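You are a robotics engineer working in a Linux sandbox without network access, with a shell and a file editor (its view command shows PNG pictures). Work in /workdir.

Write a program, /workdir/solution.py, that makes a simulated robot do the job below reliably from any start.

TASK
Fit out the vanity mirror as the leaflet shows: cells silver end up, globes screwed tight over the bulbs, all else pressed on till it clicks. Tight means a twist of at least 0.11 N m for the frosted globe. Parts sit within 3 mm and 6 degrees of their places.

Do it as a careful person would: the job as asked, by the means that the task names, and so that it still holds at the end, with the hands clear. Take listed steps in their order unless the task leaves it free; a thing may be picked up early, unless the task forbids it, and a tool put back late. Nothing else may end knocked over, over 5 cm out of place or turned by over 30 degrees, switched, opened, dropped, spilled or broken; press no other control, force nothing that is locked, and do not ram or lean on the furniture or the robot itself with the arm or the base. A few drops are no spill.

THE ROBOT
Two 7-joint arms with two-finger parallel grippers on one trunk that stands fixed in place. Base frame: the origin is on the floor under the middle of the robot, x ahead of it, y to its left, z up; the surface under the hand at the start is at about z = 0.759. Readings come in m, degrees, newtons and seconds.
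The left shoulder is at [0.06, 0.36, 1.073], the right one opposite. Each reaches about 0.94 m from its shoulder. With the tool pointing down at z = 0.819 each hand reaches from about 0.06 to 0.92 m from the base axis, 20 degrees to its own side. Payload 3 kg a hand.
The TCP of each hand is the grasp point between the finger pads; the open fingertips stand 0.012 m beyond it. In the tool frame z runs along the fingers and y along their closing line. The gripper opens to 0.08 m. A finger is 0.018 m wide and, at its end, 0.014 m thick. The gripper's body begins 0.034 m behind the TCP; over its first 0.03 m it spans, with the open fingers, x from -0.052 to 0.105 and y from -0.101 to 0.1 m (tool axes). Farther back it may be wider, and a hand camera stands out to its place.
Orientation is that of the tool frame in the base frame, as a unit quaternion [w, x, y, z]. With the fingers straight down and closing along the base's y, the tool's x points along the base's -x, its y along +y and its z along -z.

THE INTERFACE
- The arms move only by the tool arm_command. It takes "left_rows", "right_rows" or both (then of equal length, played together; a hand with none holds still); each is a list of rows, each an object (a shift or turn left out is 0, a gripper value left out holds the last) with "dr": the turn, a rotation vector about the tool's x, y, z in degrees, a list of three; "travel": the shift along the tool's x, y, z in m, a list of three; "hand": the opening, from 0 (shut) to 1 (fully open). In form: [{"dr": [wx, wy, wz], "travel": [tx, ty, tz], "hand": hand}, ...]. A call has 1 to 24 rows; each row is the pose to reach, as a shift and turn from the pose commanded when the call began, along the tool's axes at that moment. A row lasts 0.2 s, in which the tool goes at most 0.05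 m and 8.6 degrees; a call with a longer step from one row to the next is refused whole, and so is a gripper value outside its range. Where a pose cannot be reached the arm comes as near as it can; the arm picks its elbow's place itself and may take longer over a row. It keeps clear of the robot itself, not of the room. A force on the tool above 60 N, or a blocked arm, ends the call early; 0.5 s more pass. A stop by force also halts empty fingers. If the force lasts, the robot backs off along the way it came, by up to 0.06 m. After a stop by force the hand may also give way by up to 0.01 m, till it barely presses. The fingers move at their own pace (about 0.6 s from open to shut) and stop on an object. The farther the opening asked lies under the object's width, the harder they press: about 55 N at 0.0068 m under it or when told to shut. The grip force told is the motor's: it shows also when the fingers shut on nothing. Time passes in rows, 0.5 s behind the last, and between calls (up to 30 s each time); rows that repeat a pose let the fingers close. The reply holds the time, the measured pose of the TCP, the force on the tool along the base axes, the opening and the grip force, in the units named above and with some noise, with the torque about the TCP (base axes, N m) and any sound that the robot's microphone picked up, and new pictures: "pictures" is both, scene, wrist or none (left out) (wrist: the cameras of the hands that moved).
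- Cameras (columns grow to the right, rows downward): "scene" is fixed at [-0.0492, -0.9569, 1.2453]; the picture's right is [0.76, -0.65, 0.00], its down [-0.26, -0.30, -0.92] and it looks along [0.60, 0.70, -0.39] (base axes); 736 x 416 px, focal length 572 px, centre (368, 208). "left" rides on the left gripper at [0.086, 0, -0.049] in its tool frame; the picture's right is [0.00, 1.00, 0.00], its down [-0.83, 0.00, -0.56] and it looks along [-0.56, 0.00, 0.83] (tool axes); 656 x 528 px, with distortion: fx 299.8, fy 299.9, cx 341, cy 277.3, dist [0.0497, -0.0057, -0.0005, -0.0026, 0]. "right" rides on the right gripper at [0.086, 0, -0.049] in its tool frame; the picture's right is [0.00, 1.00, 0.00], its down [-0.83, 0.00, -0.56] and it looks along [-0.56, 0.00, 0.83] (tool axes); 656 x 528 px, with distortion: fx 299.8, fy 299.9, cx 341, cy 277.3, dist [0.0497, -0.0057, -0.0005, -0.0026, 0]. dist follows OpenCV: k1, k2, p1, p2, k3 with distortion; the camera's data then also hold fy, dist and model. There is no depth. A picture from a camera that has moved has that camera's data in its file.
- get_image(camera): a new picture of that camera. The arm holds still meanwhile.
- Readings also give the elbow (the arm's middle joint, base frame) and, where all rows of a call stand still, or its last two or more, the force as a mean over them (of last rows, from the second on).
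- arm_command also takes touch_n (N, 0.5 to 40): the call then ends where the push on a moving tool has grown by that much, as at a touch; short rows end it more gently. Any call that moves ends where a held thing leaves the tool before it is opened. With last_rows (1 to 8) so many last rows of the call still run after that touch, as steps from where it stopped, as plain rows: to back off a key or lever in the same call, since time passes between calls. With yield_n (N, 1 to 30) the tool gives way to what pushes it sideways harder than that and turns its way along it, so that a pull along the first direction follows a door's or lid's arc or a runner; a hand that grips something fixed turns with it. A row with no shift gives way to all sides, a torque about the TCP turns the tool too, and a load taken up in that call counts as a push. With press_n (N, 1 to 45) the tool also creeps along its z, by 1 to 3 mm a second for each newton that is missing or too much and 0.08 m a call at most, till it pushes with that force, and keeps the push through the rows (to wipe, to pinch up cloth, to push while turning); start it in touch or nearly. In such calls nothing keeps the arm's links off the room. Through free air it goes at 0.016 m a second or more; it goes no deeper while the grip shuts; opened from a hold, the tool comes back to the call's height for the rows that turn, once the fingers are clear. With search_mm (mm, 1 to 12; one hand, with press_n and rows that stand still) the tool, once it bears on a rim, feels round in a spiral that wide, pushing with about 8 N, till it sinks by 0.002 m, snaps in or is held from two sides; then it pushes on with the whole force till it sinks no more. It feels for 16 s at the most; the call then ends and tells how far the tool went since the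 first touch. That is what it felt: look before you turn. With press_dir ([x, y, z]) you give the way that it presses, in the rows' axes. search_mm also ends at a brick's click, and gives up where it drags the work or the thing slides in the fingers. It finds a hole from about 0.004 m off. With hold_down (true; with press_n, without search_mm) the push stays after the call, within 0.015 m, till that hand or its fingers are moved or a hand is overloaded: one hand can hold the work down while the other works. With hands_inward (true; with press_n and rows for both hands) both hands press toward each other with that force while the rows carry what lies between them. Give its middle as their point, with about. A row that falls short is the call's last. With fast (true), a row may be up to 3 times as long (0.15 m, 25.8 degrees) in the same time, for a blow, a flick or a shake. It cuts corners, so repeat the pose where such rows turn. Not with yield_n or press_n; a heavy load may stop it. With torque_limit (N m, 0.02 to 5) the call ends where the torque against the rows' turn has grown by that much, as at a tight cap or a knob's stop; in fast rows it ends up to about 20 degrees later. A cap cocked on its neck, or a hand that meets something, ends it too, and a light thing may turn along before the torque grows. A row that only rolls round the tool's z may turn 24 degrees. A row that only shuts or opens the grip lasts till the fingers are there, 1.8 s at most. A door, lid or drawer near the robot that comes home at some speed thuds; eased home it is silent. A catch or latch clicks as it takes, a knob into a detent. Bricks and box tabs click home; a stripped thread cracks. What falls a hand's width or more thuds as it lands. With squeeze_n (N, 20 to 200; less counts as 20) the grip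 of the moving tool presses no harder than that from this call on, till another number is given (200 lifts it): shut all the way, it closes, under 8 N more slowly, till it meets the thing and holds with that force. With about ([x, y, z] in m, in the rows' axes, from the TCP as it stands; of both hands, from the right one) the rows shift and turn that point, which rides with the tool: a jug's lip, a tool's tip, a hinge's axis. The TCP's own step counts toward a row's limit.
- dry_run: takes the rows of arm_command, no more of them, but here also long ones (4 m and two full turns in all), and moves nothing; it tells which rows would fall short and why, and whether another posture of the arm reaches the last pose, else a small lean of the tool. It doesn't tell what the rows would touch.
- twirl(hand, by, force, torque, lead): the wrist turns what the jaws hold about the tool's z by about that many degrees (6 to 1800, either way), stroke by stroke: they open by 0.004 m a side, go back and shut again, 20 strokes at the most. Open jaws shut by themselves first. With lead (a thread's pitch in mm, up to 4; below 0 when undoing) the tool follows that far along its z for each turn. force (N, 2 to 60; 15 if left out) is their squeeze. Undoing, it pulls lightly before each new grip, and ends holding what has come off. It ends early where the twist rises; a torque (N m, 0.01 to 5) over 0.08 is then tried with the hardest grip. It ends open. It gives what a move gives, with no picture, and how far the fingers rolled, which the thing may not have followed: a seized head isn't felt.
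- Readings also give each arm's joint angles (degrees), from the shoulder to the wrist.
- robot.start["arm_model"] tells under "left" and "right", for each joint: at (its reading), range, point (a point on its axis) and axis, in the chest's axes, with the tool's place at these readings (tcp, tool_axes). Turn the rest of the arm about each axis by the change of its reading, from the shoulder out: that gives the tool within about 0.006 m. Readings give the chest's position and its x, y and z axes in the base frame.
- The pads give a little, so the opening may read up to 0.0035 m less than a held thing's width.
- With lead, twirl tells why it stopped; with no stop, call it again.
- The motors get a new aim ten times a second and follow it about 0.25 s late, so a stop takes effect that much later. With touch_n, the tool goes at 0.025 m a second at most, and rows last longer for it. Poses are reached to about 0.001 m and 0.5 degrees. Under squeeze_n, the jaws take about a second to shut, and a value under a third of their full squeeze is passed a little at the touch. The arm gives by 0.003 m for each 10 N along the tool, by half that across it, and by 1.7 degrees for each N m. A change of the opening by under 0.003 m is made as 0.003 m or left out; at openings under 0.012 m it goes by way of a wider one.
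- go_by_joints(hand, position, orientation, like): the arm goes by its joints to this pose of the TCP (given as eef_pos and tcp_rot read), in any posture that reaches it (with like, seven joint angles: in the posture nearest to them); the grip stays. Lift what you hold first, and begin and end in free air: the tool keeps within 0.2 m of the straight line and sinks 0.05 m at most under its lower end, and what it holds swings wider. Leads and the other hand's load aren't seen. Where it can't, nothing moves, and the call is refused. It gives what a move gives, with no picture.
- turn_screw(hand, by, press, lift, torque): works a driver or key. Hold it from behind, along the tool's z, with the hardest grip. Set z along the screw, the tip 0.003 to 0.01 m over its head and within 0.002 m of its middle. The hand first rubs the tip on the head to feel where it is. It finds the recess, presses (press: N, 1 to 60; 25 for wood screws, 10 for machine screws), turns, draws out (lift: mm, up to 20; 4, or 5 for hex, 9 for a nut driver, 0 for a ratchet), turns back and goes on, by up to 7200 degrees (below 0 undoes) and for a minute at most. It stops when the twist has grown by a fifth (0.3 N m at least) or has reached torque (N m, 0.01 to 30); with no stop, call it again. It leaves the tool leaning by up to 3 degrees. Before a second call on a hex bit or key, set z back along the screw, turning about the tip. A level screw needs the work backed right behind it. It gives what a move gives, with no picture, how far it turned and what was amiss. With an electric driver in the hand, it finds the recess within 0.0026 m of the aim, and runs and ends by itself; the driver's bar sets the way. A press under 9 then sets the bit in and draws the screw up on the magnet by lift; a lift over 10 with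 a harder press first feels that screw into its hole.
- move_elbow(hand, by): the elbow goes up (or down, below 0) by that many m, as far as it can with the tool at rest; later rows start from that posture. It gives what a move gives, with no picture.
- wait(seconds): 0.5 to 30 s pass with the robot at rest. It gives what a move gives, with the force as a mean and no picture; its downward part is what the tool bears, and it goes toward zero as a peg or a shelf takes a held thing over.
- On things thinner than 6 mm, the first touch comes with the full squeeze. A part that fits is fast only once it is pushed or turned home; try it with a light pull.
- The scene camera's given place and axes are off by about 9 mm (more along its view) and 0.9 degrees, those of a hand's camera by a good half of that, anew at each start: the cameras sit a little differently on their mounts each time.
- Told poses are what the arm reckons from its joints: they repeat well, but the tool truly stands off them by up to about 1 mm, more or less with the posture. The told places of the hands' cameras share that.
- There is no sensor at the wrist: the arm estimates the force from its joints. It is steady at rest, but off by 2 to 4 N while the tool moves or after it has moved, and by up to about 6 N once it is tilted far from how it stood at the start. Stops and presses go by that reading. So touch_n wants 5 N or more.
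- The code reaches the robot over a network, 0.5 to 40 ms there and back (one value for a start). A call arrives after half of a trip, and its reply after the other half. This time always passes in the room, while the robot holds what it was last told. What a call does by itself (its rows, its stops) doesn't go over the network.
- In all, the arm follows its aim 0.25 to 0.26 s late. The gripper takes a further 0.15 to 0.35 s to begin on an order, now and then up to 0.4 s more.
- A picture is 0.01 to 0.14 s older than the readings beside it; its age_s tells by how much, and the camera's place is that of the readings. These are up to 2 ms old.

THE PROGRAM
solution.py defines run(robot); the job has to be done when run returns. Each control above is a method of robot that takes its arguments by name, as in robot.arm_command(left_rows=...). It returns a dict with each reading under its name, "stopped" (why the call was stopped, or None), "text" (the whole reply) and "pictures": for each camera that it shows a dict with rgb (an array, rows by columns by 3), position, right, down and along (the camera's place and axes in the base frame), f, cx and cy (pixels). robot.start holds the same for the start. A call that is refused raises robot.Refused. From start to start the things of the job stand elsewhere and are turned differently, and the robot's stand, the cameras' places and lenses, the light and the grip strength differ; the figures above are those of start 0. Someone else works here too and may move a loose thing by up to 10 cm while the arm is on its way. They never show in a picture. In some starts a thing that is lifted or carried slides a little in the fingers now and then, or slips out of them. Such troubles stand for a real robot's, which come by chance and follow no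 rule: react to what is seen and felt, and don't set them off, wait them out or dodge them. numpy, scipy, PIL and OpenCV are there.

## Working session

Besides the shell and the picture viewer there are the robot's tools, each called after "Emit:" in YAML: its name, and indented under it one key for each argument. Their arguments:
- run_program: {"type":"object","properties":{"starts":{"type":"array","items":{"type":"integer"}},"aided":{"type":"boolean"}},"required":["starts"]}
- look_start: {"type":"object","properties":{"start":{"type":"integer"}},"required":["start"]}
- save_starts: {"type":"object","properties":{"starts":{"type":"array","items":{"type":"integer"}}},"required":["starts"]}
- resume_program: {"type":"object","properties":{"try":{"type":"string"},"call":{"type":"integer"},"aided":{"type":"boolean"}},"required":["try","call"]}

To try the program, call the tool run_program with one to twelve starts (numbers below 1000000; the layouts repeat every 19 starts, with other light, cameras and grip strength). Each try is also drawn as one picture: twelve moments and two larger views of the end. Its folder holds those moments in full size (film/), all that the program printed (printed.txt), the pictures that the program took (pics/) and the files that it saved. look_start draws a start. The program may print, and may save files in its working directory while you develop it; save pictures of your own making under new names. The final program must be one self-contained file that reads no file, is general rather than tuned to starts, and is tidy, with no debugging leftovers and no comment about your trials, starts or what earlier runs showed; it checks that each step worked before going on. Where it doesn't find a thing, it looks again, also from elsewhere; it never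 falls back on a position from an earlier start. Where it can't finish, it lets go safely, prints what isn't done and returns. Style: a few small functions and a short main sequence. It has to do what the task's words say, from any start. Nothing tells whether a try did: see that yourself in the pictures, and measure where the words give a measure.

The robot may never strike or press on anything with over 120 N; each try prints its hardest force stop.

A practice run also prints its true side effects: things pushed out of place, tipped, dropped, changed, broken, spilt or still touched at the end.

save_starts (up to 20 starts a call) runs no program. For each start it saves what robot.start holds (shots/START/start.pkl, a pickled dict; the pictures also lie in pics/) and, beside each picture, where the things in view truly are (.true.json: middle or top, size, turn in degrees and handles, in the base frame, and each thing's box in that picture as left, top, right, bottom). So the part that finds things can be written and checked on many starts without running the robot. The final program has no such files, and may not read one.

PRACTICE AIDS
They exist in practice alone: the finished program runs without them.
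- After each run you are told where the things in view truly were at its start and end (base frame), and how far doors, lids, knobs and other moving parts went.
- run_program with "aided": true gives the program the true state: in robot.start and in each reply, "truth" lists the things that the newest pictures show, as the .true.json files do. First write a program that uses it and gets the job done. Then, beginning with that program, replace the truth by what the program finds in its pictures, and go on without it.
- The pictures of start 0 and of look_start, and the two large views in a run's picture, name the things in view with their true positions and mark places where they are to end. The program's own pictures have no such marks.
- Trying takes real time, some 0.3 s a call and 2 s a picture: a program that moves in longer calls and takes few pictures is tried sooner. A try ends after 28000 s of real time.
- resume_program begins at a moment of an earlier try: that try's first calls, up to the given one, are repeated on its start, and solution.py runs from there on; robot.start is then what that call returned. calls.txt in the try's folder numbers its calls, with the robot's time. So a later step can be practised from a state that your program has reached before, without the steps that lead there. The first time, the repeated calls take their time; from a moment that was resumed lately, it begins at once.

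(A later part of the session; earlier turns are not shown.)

Emit:
run_program:
  starts: [73,74,75,76,77,78,79,80,81,82,87,89]

```text
start 73: the program ran to its end; ended at 2389 s after 1029 calls; force stops 0; side effects: none; picture: runs/045_start73/film.png
truly, at the start (base frame, m): vanity mirror frame middle [0.531, 0.274, 0.787], turned -90.0 degrees; battery cell middle [0.58, 0.671, 0.798], turned 102.0 degrees; battery cell middle [0.586, 0.582, 0.798], turned -87.0 degrees; small bulb middle [0.596, 0.703, 0.779], turned 86.0 degrees; small bulb middle [0.461, -0.135, 0.774], turned -98.0 degrees; small bulb middle [0.419, 0.566, 0.774], turned 48.0 degrees; small bulb middle [0.503, -0.078, 0.779], turned -79.0 degrees; small bulb middle [0.571, 0.481, 0.779], turned -88.0 degrees; small bulb middle [0.623, -0.008, 0.779], turned -169.0 degrees; frosted globe middle [0.458, 0.644, 0.792], turned 59.0 degrees; frosted globe middle [0.567, 0.052, 0.792], turned -89.0 degrees; frosted globe middle [0.523, 0.589, 0.792], turned -87.0 degrees; frosted globe middle [0.568, -0.028, 0.792], turned -89.0 degrees; frosted globe middle [0.527, 0.509, 0.792], turned -87.0 degrees; frosted globe middle [0.57, -0.108, 0.792], turned -89.0 degrees; battery cover middle [0.589, 0.512, 0.784], turned -87.0 degrees
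truly, at the end (base frame, m): vanity mirror frame middle [0.53, 0.275, 0.787], turned -90.0 degrees; frosted globe middle [0.599, 0.394, 0.812], turned -155.0 degrees; frosted globe middle [0.461, 0.316, 0.812], turned 171.0 degrees; frosted globe middle [0.599, 0.316, 0.812], turned 153.0 degrees; frosted globe middle [0.599, 0.238, 0.812], turned -169.0 degrees; frosted globe middle [0.461, 0.394, 0.812], turned 112.0 degrees; frosted globe middle [0.461, 0.238, 0.812], turned -159.0 degrees; battery cover middle [0.531, 0.142, 0.814], turned -90.0 degrees; dimmer knob middle [0.53, 0.196, 0.799], turned -9.0 degrees; magnifying mirror middle [0.53, 0.355, 0.798], turned -139.0 degrees; vanity mirror leaflet middle [0.556, -0.387, 0.9], turned -85.0 degrees
truly, parts that move: brush washer button slides from 0 (shut) to 4 (open) mm: -0 at the start, -0 to -0 on the way, -0 at the end; hair clip drawer slides from 0 (shut) to 343 (open) mm: 51.7 at the start, 51.7 to 51.7 on the way, 51.7 at the end; brush washer disc turns from 0 (shut) to 360 (open) degrees: 0 at the start, 0 to 0 on the way, 0 at the end; pencil drawer slides from 0 (shut) to 343 (open) mm: 0 at the start, 0 to 0 on the way, 0 at the end; first brown hair claw jaw turns from 0 (shut) to 40 (open) degrees: -0 at the start, -0 to -0 on the way, -0 at the end
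the fingers did not shut on the bulb
the mirror is fitted out

start 74: the program ran to its end; ended at 2050 s after 895 calls; force stops 0; side effects: none; picture: runs/045_start74/film.png
truly, at the start (base frame, m): vanity mirror frame middle [0.499, 0.172, 0.785], turned -80.0 degrees; battery cell middle [0.543, 0.564, 0.795], turned 121.0 degrees; battery cell middle [0.565, 0.461, 0.795], turned -51.0 degrees; small bulb middle [0.522, -0.258, 0.776], turned -97.0 degrees; small bulb middle [0.392, 0.36, 0.771], turned 98.0 degrees; small bulb middle [0.61, -0.03, 0.776], turned -175.0 degrees; small bulb middle [0.427, 0.419, 0.776], turned -57.0 degrees; small bulb middle [0.488, -0.033, 0.776], turned -76.0 degrees; frosted globe middle [0.469, 0.552, 0.79], turned -80.0 degrees; frosted globe middle [0.549, -0.058, 0.79], turned -82.0 degrees; frosted globe middle [0.483, 0.473, 0.79], turned -80.0 degrees; frosted globe middle [0.561, -0.137, 0.79], turned -82.0 degrees; frosted globe middle [0.497, 0.394, 0.79], turned -80.0 degrees; frosted globe middle [0.65, -0.23, 0.79], turned -107.0 degrees; battery cover middle [0.558, 0.405, 0.782], turned -80.0 degrees; dimmer knob middle [0.611, -0.104, 0.778], turned 7.0 degrees
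truly, at the end (base frame, m): vanity mirror frame middle [0.498, 0.173, 0.785], turned -80.0 degrees; frosted globe middle [0.558, 0.226, 0.81], turned 70.0 degrees; frosted globe middle [0.422, 0.201, 0.81], turned 178.0 degrees; frosted globe middle [0.544, 0.303, 0.81], turned 89.0 degrees; frosted globe middle [0.572, 0.149, 0.81], turned -162.0 degrees; frosted globe middle [0.409, 0.278, 0.81], turned 129.0 degrees; frosted globe middle [0.436, 0.125, 0.81], turned 144.0 degrees; battery cover middle [0.521, 0.043, 0.811], turned -80.0 degrees; dimmer knob middle [0.512, 0.096, 0.797], turned 47.0 degrees; magnifying mirror middle [0.483, 0.252, 0.795], turned -142.0 degrees; left bulb tray middle [0.489, 0.474, 0.775], turned -80.0 degrees; vanity mirror leaflet middle [0.608, -0.494, 0.898], turned -81.0 degrees
truly, parts that move: brush washer button slides from 0 (shut) to 4 (open) mm: -0 at the start, -0 to -0 on the way, -0 at the end; pencil drawer slides from 0 (shut) to 343 (open) mm: 0 at the start, 0 to 0 on the way, 0 at the end; brush washer disc turns from 0 (shut) to 360 (open) degrees: 0 at the start, 0 to 0 on the way, 0 at the end
the mirror is fitted out

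start 75: the program ran to its end; ended at 2125 s after 969 calls; force stops 0; side effects: none; picture: runs/045_start75/film.png
truly, at the start (base frame, m): vanity mirror frame middle [0.596, 0.13, 0.78], turned -87.0 degrees; battery cell middle [0.657, 0.534, 0.791], turned -179.0 degrees; battery cell middle [0.641, 0.429, 0.791], turned -87.0 degrees; small bulb middle [0.469, 0.558, 0.767], turned 63.0 degrees; small bulb middle [0.658, -0.162, 0.772], turned 27.0 degrees; small bulb middle [0.665, 0.411, 0.772], turned 30.0 degrees; small bulb middle [0.706, -0.043, 0.767], turned -170.0 degrees; small bulb middle [0.484, 0.314, 0.767], turned 69.0 degrees; small bulb middle [0.682, -0.287, 0.772], turned 140.0 degrees; frosted globe middle [0.575, 0.515, 0.785], turned -87.0 degrees; frosted globe middle [0.61, -0.105, 0.785], turned -86.0 degrees; frosted globe middle [0.579, 0.436, 0.785], turned -87.0 degrees; frosted globe middle [0.616, -0.184, 0.785], turned -86.0 degrees; frosted globe middle [0.583, 0.356, 0.785], turned -87.0 degrees; frosted globe middle [0.621, -0.264, 0.785], turned -86.0 degrees; battery cover middle [0.645, 0.359, 0.777], turned -87.0 degrees
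truly, at the end (base frame, m): vanity mirror frame middle [0.597, 0.13, 0.78], turned -87.0 degrees; frosted globe middle [0.664, 0.175, 0.805], turned 63.0 degrees; frosted globe middle [0.526, 0.167, 0.805], turned 174.0 degrees; frosted globe middle [0.668, 0.097, 0.805], turned 153.0 degrees; frosted globe middle [0.659, 0.253, 0.805], turned 143.0 degrees; frosted globe middle [0.521, 0.245, 0.805], turned 123.0 degrees; frosted globe middle [0.53, 0.089, 0.805], turned -79.0 degrees; battery cover middle [0.605, -0.002, 0.807], turned -87.0 degrees; dimmer knob middle [0.602, 0.051, 0.792], turned 168.0 degrees; magnifying mirror middle [0.592, 0.21, 0.791], turned -12.0 degrees
the mirror is fitted out

start 76: the program ran to its end; ended at 2175 s after 1055 calls; force stops 0; side effects: none; picture: runs/045_start76/film.png
truly, at the start (base frame, m): vanity mirror frame middle [0.581, 0.14, 0.779], turned -87.0 degrees; battery cell middle [0.48, 0.555, 0.789], turned 54.0 degrees; battery cell middle [0.598, 0.43, 0.789], turned 81.0 degrees; small bulb middle [0.512, 0.589, 0.766], turned 38.0 degrees; small bulb middle [0.674, -0.142, 0.771], turned -76.0 degrees; small bulb middle [0.597, 0.314, 0.766], turned -26.0 degrees; small bulb middle [0.496, -0.042, 0.766], turned 170.0 degrees; small bulb middle [0.509, 0.367, 0.78], turned -87.0 degrees; small bulb middle [0.538, -0.156, 0.771], turned 72.0 degrees; frosted globe middle [0.552, 0.529, 0.784], turned -87.0 degrees; frosted globe middle [0.602, -0.083, 0.784], turned -88.0 degrees; frosted globe middle [0.556, 0.449, 0.784], turned -87.0 degrees; frosted globe middle [0.605, -0.163, 0.784], turned -88.0 degrees; frosted globe middle [0.561, 0.369, 0.784], turned -87.0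 degrees; frosted globe middle [0.572, -0.265, 0.784], turned 13.0 degrees; battery cover middle [0.623, 0.373, 0.776], turned -87.0 degrees
truly, at the end (base frame, m): vanity mirror frame middle [0.582, 0.14, 0.779], turned -87.0 degrees; frosted globe middle [0.653, 0.107, 0.804], turned 142.0 degrees; frosted globe middle [0.506, 0.255, 0.804], turned 152.0 degrees; frosted globe middle [0.511, 0.178, 0.804], turned 113.0 degrees; frosted globe middle [0.644, 0.263, 0.804], turned 142.0 degrees; frosted globe middle [0.648, 0.185, 0.804], turned 73.0 degrees; frosted globe middle [0.515, 0.1, 0.804], turned -67.0 degrees; battery cover middle [0.589, 0.008, 0.805], turned -86.0 degrees; dimmer knob middle [0.586, 0.061, 0.791], turned -93.0 degrees; magnifying mirror middle [0.577, 0.22, 0.79], turned 172.0 degrees; vanity mirror leaflet middle [0.618, -0.524, 0.892], turned -87.0 degrees; left bulb tray middle [0.564, 0.45, 0.769], turned -87.0 degrees
truly, parts that move: brush washer button slides from 0 (shut) to 4 (open) mm: -0 at the start, -0 to -0 on the way, -0 at the end; brush washer disc turns from 0 (shut) to 360 (open) degrees: 0 at the start, 0 to 0 on the way, 0 at the end; hair clip drawer slides from 0 (shut) to 343 (open) mm: 0 at the start, 0 to 0 on the way, 0 at the end; pencil drawer slides from 0 (shut) to 343 (open) mm: 0 at the start, 0 to 0 on the way, 0 at the end
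the mirror is fitted out

start 77: the program ran to its end; ended at 2363 s after 1114 calls; force stops 0; side effects: none; picture: runs/045_start77/film.png
truly, at the start (base frame, m): vanity mirror frame middle [0.538, 0.188, 0.774], turned -80.0 degrees; battery cell middle [0.532, 0.592, 0.784], turned -158.0 degrees; battery cell middle [0.541, 0.478, 0.784], turned -81.0 degrees; small bulb middle [0.471, -0.081, 0.76], turned -96.0 degrees; small bulb middle [0.435, 0.356, 0.765], turned 105.0 degrees; small bulb middle [0.533, 0.002, 0.76], turned -22.0 degrees; small bulb middle [0.582, 0.518, 0.76], turned -19.0 degrees; small bulb middle [0.517, -0.088, 0.765], turned -171.0 degrees; frosted globe middle [0.465, 0.557, 0.779], turned -81.0 degrees; frosted globe middle [0.566, -0.055, 0.779], turned -81.0 degrees; frosted globe middle [0.478, 0.478, 0.779], turned -81.0 degrees; frosted globe middle [0.648, -0.098, 0.779], turned 101.0 degrees; frosted globe middle [0.491, 0.399, 0.779], turned -81.0 degrees; frosted globe middle [0.484, -0.19, 0.774], turned 152.0 degrees; battery cover middle [0.552, 0.409, 0.771], turned -81.0 degrees; dimmer knob middle [0.645, -0.03, 0.767], turned -118.0 degrees
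truly, at the end (base frame, m): vanity mirror frame middle [0.537, 0.187, 0.774], turned -79.0 degrees; frosted globe middle [0.611, 0.164, 0.799], turned 140.0 degrees; frosted globe middle [0.447, 0.292, 0.799], turned 171.0 degrees; frosted globe middle [0.597, 0.24, 0.799], turned -180.0 degrees; frosted globe middle [0.461, 0.215, 0.799], turned -48.0 degrees; frosted globe middle [0.583, 0.317, 0.799], turned -170.0 degrees; frosted globe middle [0.476, 0.138, 0.799], turned 167.0 degrees; battery cover middle [0.561, 0.057, 0.8], turned -79.0 degrees; dimmer knob middle [0.551, 0.11, 0.786], turned -106.0 degrees; magnifying mirror middle [0.522, 0.266, 0.784], turned -10.0 degrees; left bulb tray middle [0.486, 0.48, 0.764], turned -81.0 degrees; vanity mirror leaflet middle [0.634, -0.484, 0.887], turned -80.0 degrees
the bulb slipped out of the fingers
the globe does not go into its place
the mirror is fitted out

start 78: the program ran to its end; ended at 2495 s after 1157 calls; force stops 0; side effects: none; picture: runs/045_start78/film.png
truly, at the start (base frame, m): vanity mirror frame middle [0.647, 0.1, 0.779], turned -100.0 degrees; battery cell middle [0.758, 0.487, 0.789], turned -104.0 degrees; battery cell middle [0.744, 0.388, 0.789], turned -98.0 degrees; small bulb middle [0.646, 0.518, 0.77], turned -25.0 degrees; small bulb middle [0.726, -0.127, 0.765], turned 92.0 degrees; small bulb middle [0.617, 0.392, 0.77], turned -137.0 degrees; small bulb middle [0.551, -0.185, 0.771], turned -31.0 degrees; small bulb middle [0.789, 0.315, 0.765], turned 83.0 degrees; small bulb middle [0.574, -0.081, 0.765], turned -37.0 degrees; frosted globe middle [0.695, 0.486, 0.784], turned -98.0 degrees; frosted globe middle [0.612, -0.144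, 0.784], turned -98.0 degrees; frosted globe middle [0.684, 0.407, 0.784], turned -98.0 degrees; frosted globe middle [0.601, -0.223, 0.784], turned -98.0 degrees; frosted globe middle [0.673, 0.327, 0.784], turned -98.0 degrees; frosted globe middle [0.59, -0.303, 0.784], turned -98.0 degrees; battery cover middle [0.735, 0.319, 0.776], turned -98.0 degrees
truly, at the end (base frame, m): vanity mirror frame middle [0.647, 0.1, 0.779], turned -100.0 degrees; frosted globe middle [0.709, 0.052, 0.804], turned 102.0 degrees; frosted globe middle [0.722, 0.129, 0.804], turned 112.0 degrees; frosted globe middle [0.599, 0.229, 0.804], turned 131.0 degrees; frosted globe middle [0.586, 0.152, 0.804], turned 161.0 degrees; frosted globe middle [0.735, 0.206, 0.804], turned 82.0 degrees; frosted globe middle [0.573, 0.075, 0.804], turned -29.0 degrees; battery cover middle [0.625, -0.031, 0.805], turned -99.0 degrees; dimmer knob middle [0.634, 0.022, 0.791], turned 177.0 degrees; magnifying mirror middle [0.661, 0.179, 0.789], turned -29.0 degrees; vanity mirror leaflet middle [0.541, -0.575, 0.892], turned -98.0 degrees
the globe is not where it was seen
the mirror is fitted out

start 79: the program ran to its end; ended at 2555 s after 1092 calls; force stops 0; side effects: none; picture: runs/045_start79/film.png
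truly, at the start (base frame, m): vanity mirror frame middle [0.487, 0.065, 0.782], turned -103.0 degrees; battery cell middle [0.676, 0.441, 0.792], turned 157.0 degrees; battery cell middle [0.655, 0.332, 0.792], turned 31.0 degrees; small bulb middle [0.544, 0.493, 0.773], turned 20.0 degrees; small bulb middle [0.556, -0.152, 0.768], turned 139.0 degrees; small bulb middle [0.488, 0.288, 0.773], turned 91.0 degrees; small bulb middle [0.503, -0.395, 0.768], turned -111.0 degrees; small bulb middle [0.505, 0.357, 0.773], turned 46.0 degrees; small bulb middle [0.375, -0.101, 0.768], turned -173.0 degrees; frosted globe middle [0.599, 0.451, 0.786], turned -105.0 degrees; frosted globe middle [0.443, -0.179, 0.786], turned -103.0 degrees; frosted globe middle [0.578, 0.374, 0.786], turned -105.0 degrees; frosted globe middle [0.515, -0.192, 0.786], turned 99.0 degrees; frosted globe middle [0.557, 0.296, 0.786], turned -105.0 degrees; frosted globe middle [0.406, -0.335, 0.786], turned -103.0 degrees; battery cover middle [0.617, 0.28, 0.779], turned -105.0 degrees
truly, at the end (base frame, m): vanity mirror frame middle [0.487, 0.066, 0.782], turned -104.0 degrees; frosted globe middle [0.43, 0.122, 0.807], turned 95.0 degrees; frosted globe middle [0.582, 0.165, 0.807], turned 117.0 degrees; frosted globe middle [0.448, 0.198, 0.807], turned 84.0 degrees; frosted globe middle [0.411, 0.046, 0.807], turned -1.0 degrees; frosted globe middle [0.545, 0.013, 0.807], turned 33.0 degrees; frosted globe middle [0.564, 0.089, 0.807], turned 117.0 degrees; battery cover middle [0.456, -0.063, 0.808], turned -104.0 degrees; dimmer knob middle [0.468, -0.011, 0.793], turned -10.0 degrees; magnifying mirror middle [0.506, 0.143, 0.792], turned -34.0 degrees; vanity mirror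 leaflet middle [0.348, -0.617, 0.895], turned -105.0 degrees; right bulb tray middle [0.433, -0.259, 0.769], turned -103.0 degrees; wig middle [0.518, -0.783, 0.943], turned 47.0 degrees; bangle middle [0.57, -0.456, 0.765], turned -13.0 degrees
truly, parts that move: brush washer disc turns from 0 (shut) to 360 (open) degrees: 0 at the start, 0 to 0 on the way, 0 at the end; brush washer button slides from 0 (shut) to 4 (open) mm: -0 at the start, -0 to -0 on the way, -0 at the end; pencil drawer slides from 0 (shut) to 343 (open) mm: 0 at the start, 0 to 0 on the way, 0 at the end
the bulb is not where it was seen
the fingers did not shut on the bulb
the mirror is fitted out

start 80: the program ran to its end; ended at 2761 s after 1307 calls; force stops 0; side effects: none; picture: runs/045_start80/film.png
truly, at the start (base frame, m): vanity mirror frame middle [0.703, 0.186, 0.788], turned -100.0 degrees; battery cell middle [0.822, 0.612, 0.798], turned 48.0 degrees; battery cell middle [0.796, 0.462, 0.798], turned 107.0 degrees; small bulb middle [0.83, 0.575, 0.78], turned 2.0 degrees; small bulb middle [0.55, -0.174, 0.775], turned -124.0 degrees; small bulb middle [0.636, 0.48, 0.775], turned 55.0 degrees; small bulb middle [0.74, -0.101, 0.78], turned 135.0 degrees; small bulb middle [0.833, 0.372, 0.775], turned -155.0 degrees; small bulb middle [0.57, -0.049, 0.775], turned -116.0 degrees; frosted globe middle [0.65, 0.608, 0.788], turned 100.0 degrees; frosted globe middle [0.666, -0.026, 0.793], turned -98.0 degrees; frosted globe middle [0.738, 0.509, 0.793], turned -98.0 degrees; frosted globe middle [0.656, -0.105, 0.793], turned -98.0 degrees; frosted globe middle [0.727, 0.43, 0.793], turned -98.0 degrees; frosted globe middle [0.645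, -0.185, 0.793], turned -98.0 degrees; battery cover middle [0.789, 0.422, 0.785], turned -98.0 degrees
truly, at the end (base frame, m): vanity mirror frame middle [0.702, 0.184, 0.788], turned -100.0 degrees; frosted globe middle [0.641, 0.236, 0.813], turned -79.0 degrees; frosted globe middle [0.655, 0.313, 0.813], turned 113.0 degrees; frosted globe middle [0.777, 0.213, 0.813], turned 53.0 degrees; frosted globe middle [0.764, 0.136, 0.813], turned -177.0 degrees; frosted globe middle [0.791, 0.29, 0.813], turned 72.0 degrees; frosted globe middle [0.628, 0.159, 0.813], turned -168.0 degrees; battery cover middle [0.68, 0.054, 0.814], turned -100.0 degrees; dimmer knob middle [0.689, 0.106, 0.8], turned -143.0 degrees; magnifying mirror middle [0.716, 0.263, 0.799], turned 169.0 degrees; vanity mirror leaflet middle [0.616, -0.458, 0.901], turned -98.0 degrees
the left arm was stopped: stopped in row 7 (left hand): the held thing left the tool; the commanded pose is now the measured one
the bulb slipped out of the fingers
the hand met something on its way to the bulb
the hand met something on its way to the bulb
the hand met something on its way to the bulb
the mirror is fitted out

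start 81: the program ran to its end; ended at 2271 s after 1063 calls; force stops 0; side effects: none; picture: runs/045_start81/film.png
truly, at the start (base frame, m): vanity mirror frame middle [0.541, 0.17, 0.775], turned -89.0 degrees; battery cell middle [0.58, 0.482, 0.785], turned -87.0 degrees; small bulb middle [0.449, -0.27, 0.761], turned -87.0 degrees; small bulb middle [0.507, -0.048, 0.766], turned 2.0 degrees; small bulb middle [0.641, 0.453, 0.761], turned 99.0 degrees; small bulb middle [0.458, -0.221, 0.761], turned 85.0 degrees; frosted globe middle [0.513, 0.569, 0.779], turned -87.0 degrees; frosted globe middle [0.571, -0.061, 0.779], turned -89.0 degrees; frosted globe middle [0.517, 0.489, 0.779], turned -87.0 degrees; frosted globe middle [0.573, -0.141, 0.779], turned -89.0 degrees; frosted globe middle [0.462, 0.436, 0.779], turned -170.0 degrees; frosted globe middle [0.574, -0.221, 0.779], turned -89.0 degrees; battery cover middle [0.583, 0.412, 0.772], turned -87.0 degrees; dimmer knob middle [0.515, -0.092, 0.768], turned -2.0 degrees; magnifying mirror middle [0.636, -0.18, 0.768], turned -89.0 degrees; vanity mirror leaflet middle [0.536, -0.513, 0.887], turned -88.0 degrees
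truly, at the end (base frame, m): vanity mirror frame middle [0.533, 0.172, 0.775], turned -91.0 degrees; frosted globe middle [0.603, 0.29, 0.799], turned 152.0 degrees; frosted globe middle [0.464, 0.135, 0.799], turned -179.0 degrees; frosted globe middle [0.602, 0.134, 0.799], turned 133.0 degrees; frosted globe middle [0.603, 0.212, 0.799], turned -149.0 degrees; frosted globe middle [0.465, 0.213, 0.799], turned 30.0 degrees; frosted globe middle [0.465, 0.291, 0.799], turned 161.0 degrees; battery cover middle [0.532, 0.039, 0.801], turned -90.0 degrees; dimmer knob middle [0.533, 0.093, 0.786], turned 26.0 degrees; magnifying mirror middle [0.534, 0.252, 0.785], turned -141.0 degrees; vanity mirror leaflet middle [0.536, -0.513, 0.887], turned -88.0 degrees; left bulb tray middle [0.525, 0.489, 0.764], turned -87.0 degrees
truly, parts that move: facial steamer nozzle turns from 0 (shut) to 50 (open) degrees: 0 at the start, 0 to 0 on the way, 0 at the end; brush washer button slides from 0 (shut) to 4 (open) mm: -0 at the start, -0 to -0 on the way, -0 at the end; brush washer disc turns from 0 (shut) to 360 (open) degrees: 0 at the start, 0 to 0 on the way, 0 at the end; pencil drawer slides from 0 (shut) to 343 (open) mm: 0 at the start, 0 to 0 on the way, 0 at the end; first brown hair claw jaw turns from 0 (shut) to 40 (open) degrees: -0 at the start, -0 to -0 on the way, -0 at the end; first cream hair claw jaw turns from 0 (shut) to 40 (open) degrees: -0 at the start, -0 to -0 on the way, -0 at the end; second black hair claw jaw turns from 0 (shut) to 40 (open) degrees: -0 at the start, -0 to -0 on the way, -0 at the end
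the fingers did not shut on the bulb
the mirror is fitted out

start 82: the program ran to its end; ended at 2316 s after 1059 calls; force stops 0; side effects: none; picture: runs/045_start82/film.png
truly, at the start (base frame, m): vanity mirror frame middle [0.49, 0.179, 0.771], turned -92.0 degrees; battery cell middle [0.568, 0.555, 0.781], turned 168.0 degrees; battery cell middle [0.559, 0.476, 0.781], turned -91.0 degrees; small bulb middle [0.443, 0.621, 0.757], turned 94.0 degrees; small bulb middle [0.448, -0.143, 0.762], turned -3.0 degrees; small bulb middle [0.402, 0.44, 0.757], turned -40.0 degrees; small bulb middle [0.572, -0.237, 0.762], turned 120.0 degrees; small bulb middle [0.506, 0.378, 0.762], turned -159.0 degrees; small bulb middle [0.594, -0.114, 0.762], turned -19.0 degrees; frosted globe middle [0.498, 0.567, 0.775], turned -91.0 degrees; frosted globe middle [0.409, -0.094, 0.77], turned -6.0 degrees; frosted globe middle [0.497, 0.487, 0.775], turned -91.0 degrees; frosted globe middle [0.506, -0.121, 0.775], turned -94.0 degrees; frosted globe middle [0.496, 0.407, 0.775], turned -91.0 degrees; frosted globe middle [0.438, -0.219, 0.775], turned 123.0 degrees; battery cover middle [0.558, 0.406, 0.768], turned -91.0 degrees
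truly, at the end (base frame, m): vanity mirror frame middle [0.489, 0.179, 0.771], turned -91.0 degrees; frosted globe middle [0.561, 0.296, 0.795], turned 70.0 degrees; frosted globe middle [0.421, 0.221, 0.795], turned -15.0 degrees; frosted globe middle [0.557, 0.14, 0.795], turned 130.0 degrees; frosted globe middle [0.423, 0.299, 0.795], turned 156.0 degrees; frosted globe middle [0.559, 0.218, 0.795], turned 70.0 degrees; frosted globe middle [0.419, 0.143, 0.795], turned -6.0 degrees; battery cover middle [0.486, 0.046, 0.797], turned -92.0 degrees; dimmer knob middle [0.487, 0.1, 0.782], turned -113.0 degrees; magnifying mirror middle [0.491, 0.259, 0.781], turned -164.0 degrees; vanity mirror leaflet middle [0.492, -0.488, 0.883], turned -91.0 degrees; left bulb tray middle [0.505, 0.487, 0.76], turned -91.0 degrees
the hand met something on its way to the bulb
the mirror is fitted out

start 87: the program ran to its end; ended at 2013 s after 1064 calls; force stops 0; side effects: none; picture: runs/045_start87/film.png
truly, at the start (base frame, m): vanity mirror frame middle [0.612, 0.205, 0.778], turned -95.0 degrees; battery cell middle [0.707, 0.571, 0.789], turned -96.0 degrees; battery cell middle [0.701, 0.512, 0.789], turned -96.0 degrees; small bulb middle [0.714, 0.621, 0.77], turned -1.0 degrees; small bulb middle [0.519, 0.006, 0.77], turned -19.0 degrees; small bulb middle [0.715, 0.477, 0.77], turned 132.0 degrees; small bulb middle [0.695, 0.006, 0.765], turned -91.0 degrees; small bulb middle [0.602, 0.379, 0.765], turned 136.0 degrees; small bulb middle [0.693, -0.066, 0.765], turned -95.0 degrees; frosted globe middle [0.649, 0.608, 0.783], turned -96.0 degrees; frosted globe middle [0.571, -0.017, 0.783], turned -92.0 degrees; frosted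 globe middle [0.641, 0.528, 0.783], turned -96.0 degrees; frosted globe middle [0.569, -0.097, 0.783], turned -92.0 degrees; frosted globe middle [0.632, 0.448, 0.783], turned -96.0 degrees; frosted globe middle [0.566, -0.177, 0.783], turned -92.0 degrees; battery cover middle [0.694, 0.442, 0.775], turned -96.0 degrees
truly, at the end (base frame, m): vanity mirror frame middle [0.612, 0.205, 0.778], turned -95.0 degrees; small bulb middle [0.771, 0.006, 0.765], turned -55.0 degrees; small bulb middle [0.678, 0.162, 0.798], turned -67.0 degrees; small bulb middle [0.684, 0.24, 0.798], turned -90.0 degrees; frosted globe middle [0.649, 0.608, 0.783], turned -96.0 degrees; frosted globe middle [0.619, -0.126, 0.783], turned -91.0 degrees; frosted globe middle [0.641, 0.528, 0.783], turned -96.0 degrees; frosted globe middle [0.569, -0.097, 0.783], turned -92.0 degrees; frosted globe middle [0.633, 0.449, 0.783], turned -96.0 degrees; frosted globe middle [0.566, -0.176, 0.783], turned -92.0 degrees; battery cover middle [0.601, 0.073, 0.805], turned -95.0 degrees; dimmer knob middle [0.605, 0.126, 0.79], turned -112.0 degrees; magnifying mirror middle [0.619, 0.285, 0.789], turned -147.0 degrees; vanity mirror leaflet middle [0.526, -0.461, 0.891], turned -96.0 degrees
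truly, parts that move: brush washer button slides from 0 (shut) to 4 (open) mm: -0 at the start, -0 to -0 on the way, -0 at the end; brush washer disc turns from 0 (shut) to 360 (open) degrees: 0 at the start, 0 to 0 on the way, 0 at the end; hair clip drawer slides from 0 (shut) to 343 (open) mm: 0 at the start, 0 to 0 on the way, 0 at the end
the left arm was stopped: stopped in row 13 (left hand): the held thing left the tool; the commanded pose is now the measured one
the bulb slipped out of the fingers
no bulb can be taken
no bulb can be taken
the bulb is not where it was seen
the bulb is not where it was seen
no bulb can be taken
the bulb is not where it was seen
the bulb is not where it was seen
no bulb can be taken
no bulb can be taken
the bulb is not where it was seen
a bulb could not be fitted; not fitted: bulb, globe, globe, globe, globe, globe, globe

start 89: the program ran to its end; ended at 2214 s after 1040 calls; force stops 0; side effects: none; picture: runs/045_start89/film.png
truly, at the start (base frame, m): vanity mirror frame middle [0.596, 0.185, 0.776], turned -87.0 degrees; battery cell middle [0.681, 0.572, 0.787], turned 38.0 degrees; battery cell middle [0.672, 0.486, 0.787], turned -90.0 degrees; small bulb middle [0.718, 0.533, 0.763], turned -4.0 degrees; small bulb middle [0.514, -0.004, 0.763], turned 64.0 degrees; small bulb middle [0.516, 0.475, 0.763], turned 72.0 degrees; small bulb middle [0.514, -0.142, 0.763], turned 70.0 degrees; small bulb middle [0.558, 0.416, 0.777], turned -90.0 degrees; small bulb middle [0.686, -0.008, 0.768], turned 70.0 degrees; frosted globe middle [0.61, 0.576, 0.781], turned -90.0 degrees; frosted globe middle [0.614, -0.033, 0.781], turned -89.0 degrees; frosted globe middle [0.61, 0.496, 0.781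], turned -90.0 degrees; frosted globe middle [0.615, -0.113, 0.781], turned -89.0 degrees; frosted globe middle [0.61, 0.416, 0.781], turned -90.0 degrees; frosted globe middle [0.616, -0.193, 0.781], turned -89.0 degrees; battery cover middle [0.672, 0.416, 0.773], turned -90.0 degrees
truly, at the end (base frame, m): vanity mirror frame middle [0.596, 0.185, 0.776], turned -88.0 degrees; frosted globe middle [0.525, 0.223, 0.801], turned 100.0 degrees; frosted globe middle [0.663, 0.228, 0.801], turned 111.0 degrees; frosted globe middle [0.522, 0.301, 0.801], turned 29.0 degrees; frosted globe middle [0.528, 0.145, 0.801], turned -170.0 degrees; frosted globe middle [0.666, 0.151, 0.801], turned 140.0 degrees; frosted globe middle [0.66, 0.306, 0.801], turned 140.0 degrees; battery cover middle [0.601, 0.052, 0.803], turned -88.0 degrees; dimmer knob middle [0.599, 0.106, 0.788], turned -110.0 degrees; magnifying mirror middle [0.593, 0.265, 0.787], turned -180.0 degrees; vanity mirror leaflet middle [0.606, -0.474, 0.889], turned -89.0 degrees
the hand met something on its way to the bulb
the mirror is fitted out
```

```bash
cd /workdir && cmp solution.py dev/final_b.py && echo same && ls src && wc -l src/*.py && ls runs | tail -15 && cat runs/045_start87/printed.txt && ls runs/045_start87 && tail -5 runs/045_start87/calls.txt
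```

```text
same
00_head.py
10_geometry.py
20_view.py
30_frame.py
40_parts.py
50_table.py
60_arm.py
65_survey.py
70_grasps.py
80_handling.py
85_fitting.py
90_job.py
   25 src/00_head.py
   72 src/10_geometry.py
  163 src/20_view.py
   91 src/30_frame.py
  187 src/40_parts.py
  171 src/50_table.py
  172 src/60_arm.py
   68 src/65_survey.py
  118 src/70_grasps.py
  213 src/80_handling.py
  207 src/85_fitting.py
  122 src/90_job.py
 1609 total
042_start70
043_start68
044_start68
045_start73
045_start74
045_start75
045_start76
045_start77
045_start78
045_start79
045_start80
045_start81
045_start82
045_start87
045_start89
the left arm was stopped: stopped in row 13 (left hand): the held thing left the tool; the commanded pose is now the measured one
the bulb slipped out of the fingers
no bulb can be taken
no bulb can be taken
the bulb is not where it was seen
the bulb is not where it was seen
no bulb can be taken
the bulb is not where it was seen
the bulb is not where it was seen
no bulb can be taken
no bulb can be taken
the bulb is not where it was seen
a bulb could not be fitted; not fitted: bulb, globe, globe, globe, globe, globe, globe
calls.txt
film
film.png
pics
printed.txt
solution.py
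1060 2006.9 s arm_command
1061 2007.0 s get_image
1062 2009.1 s arm_command
1063 2010.0 s arm_command
1064 2013.2 s arm_command
```

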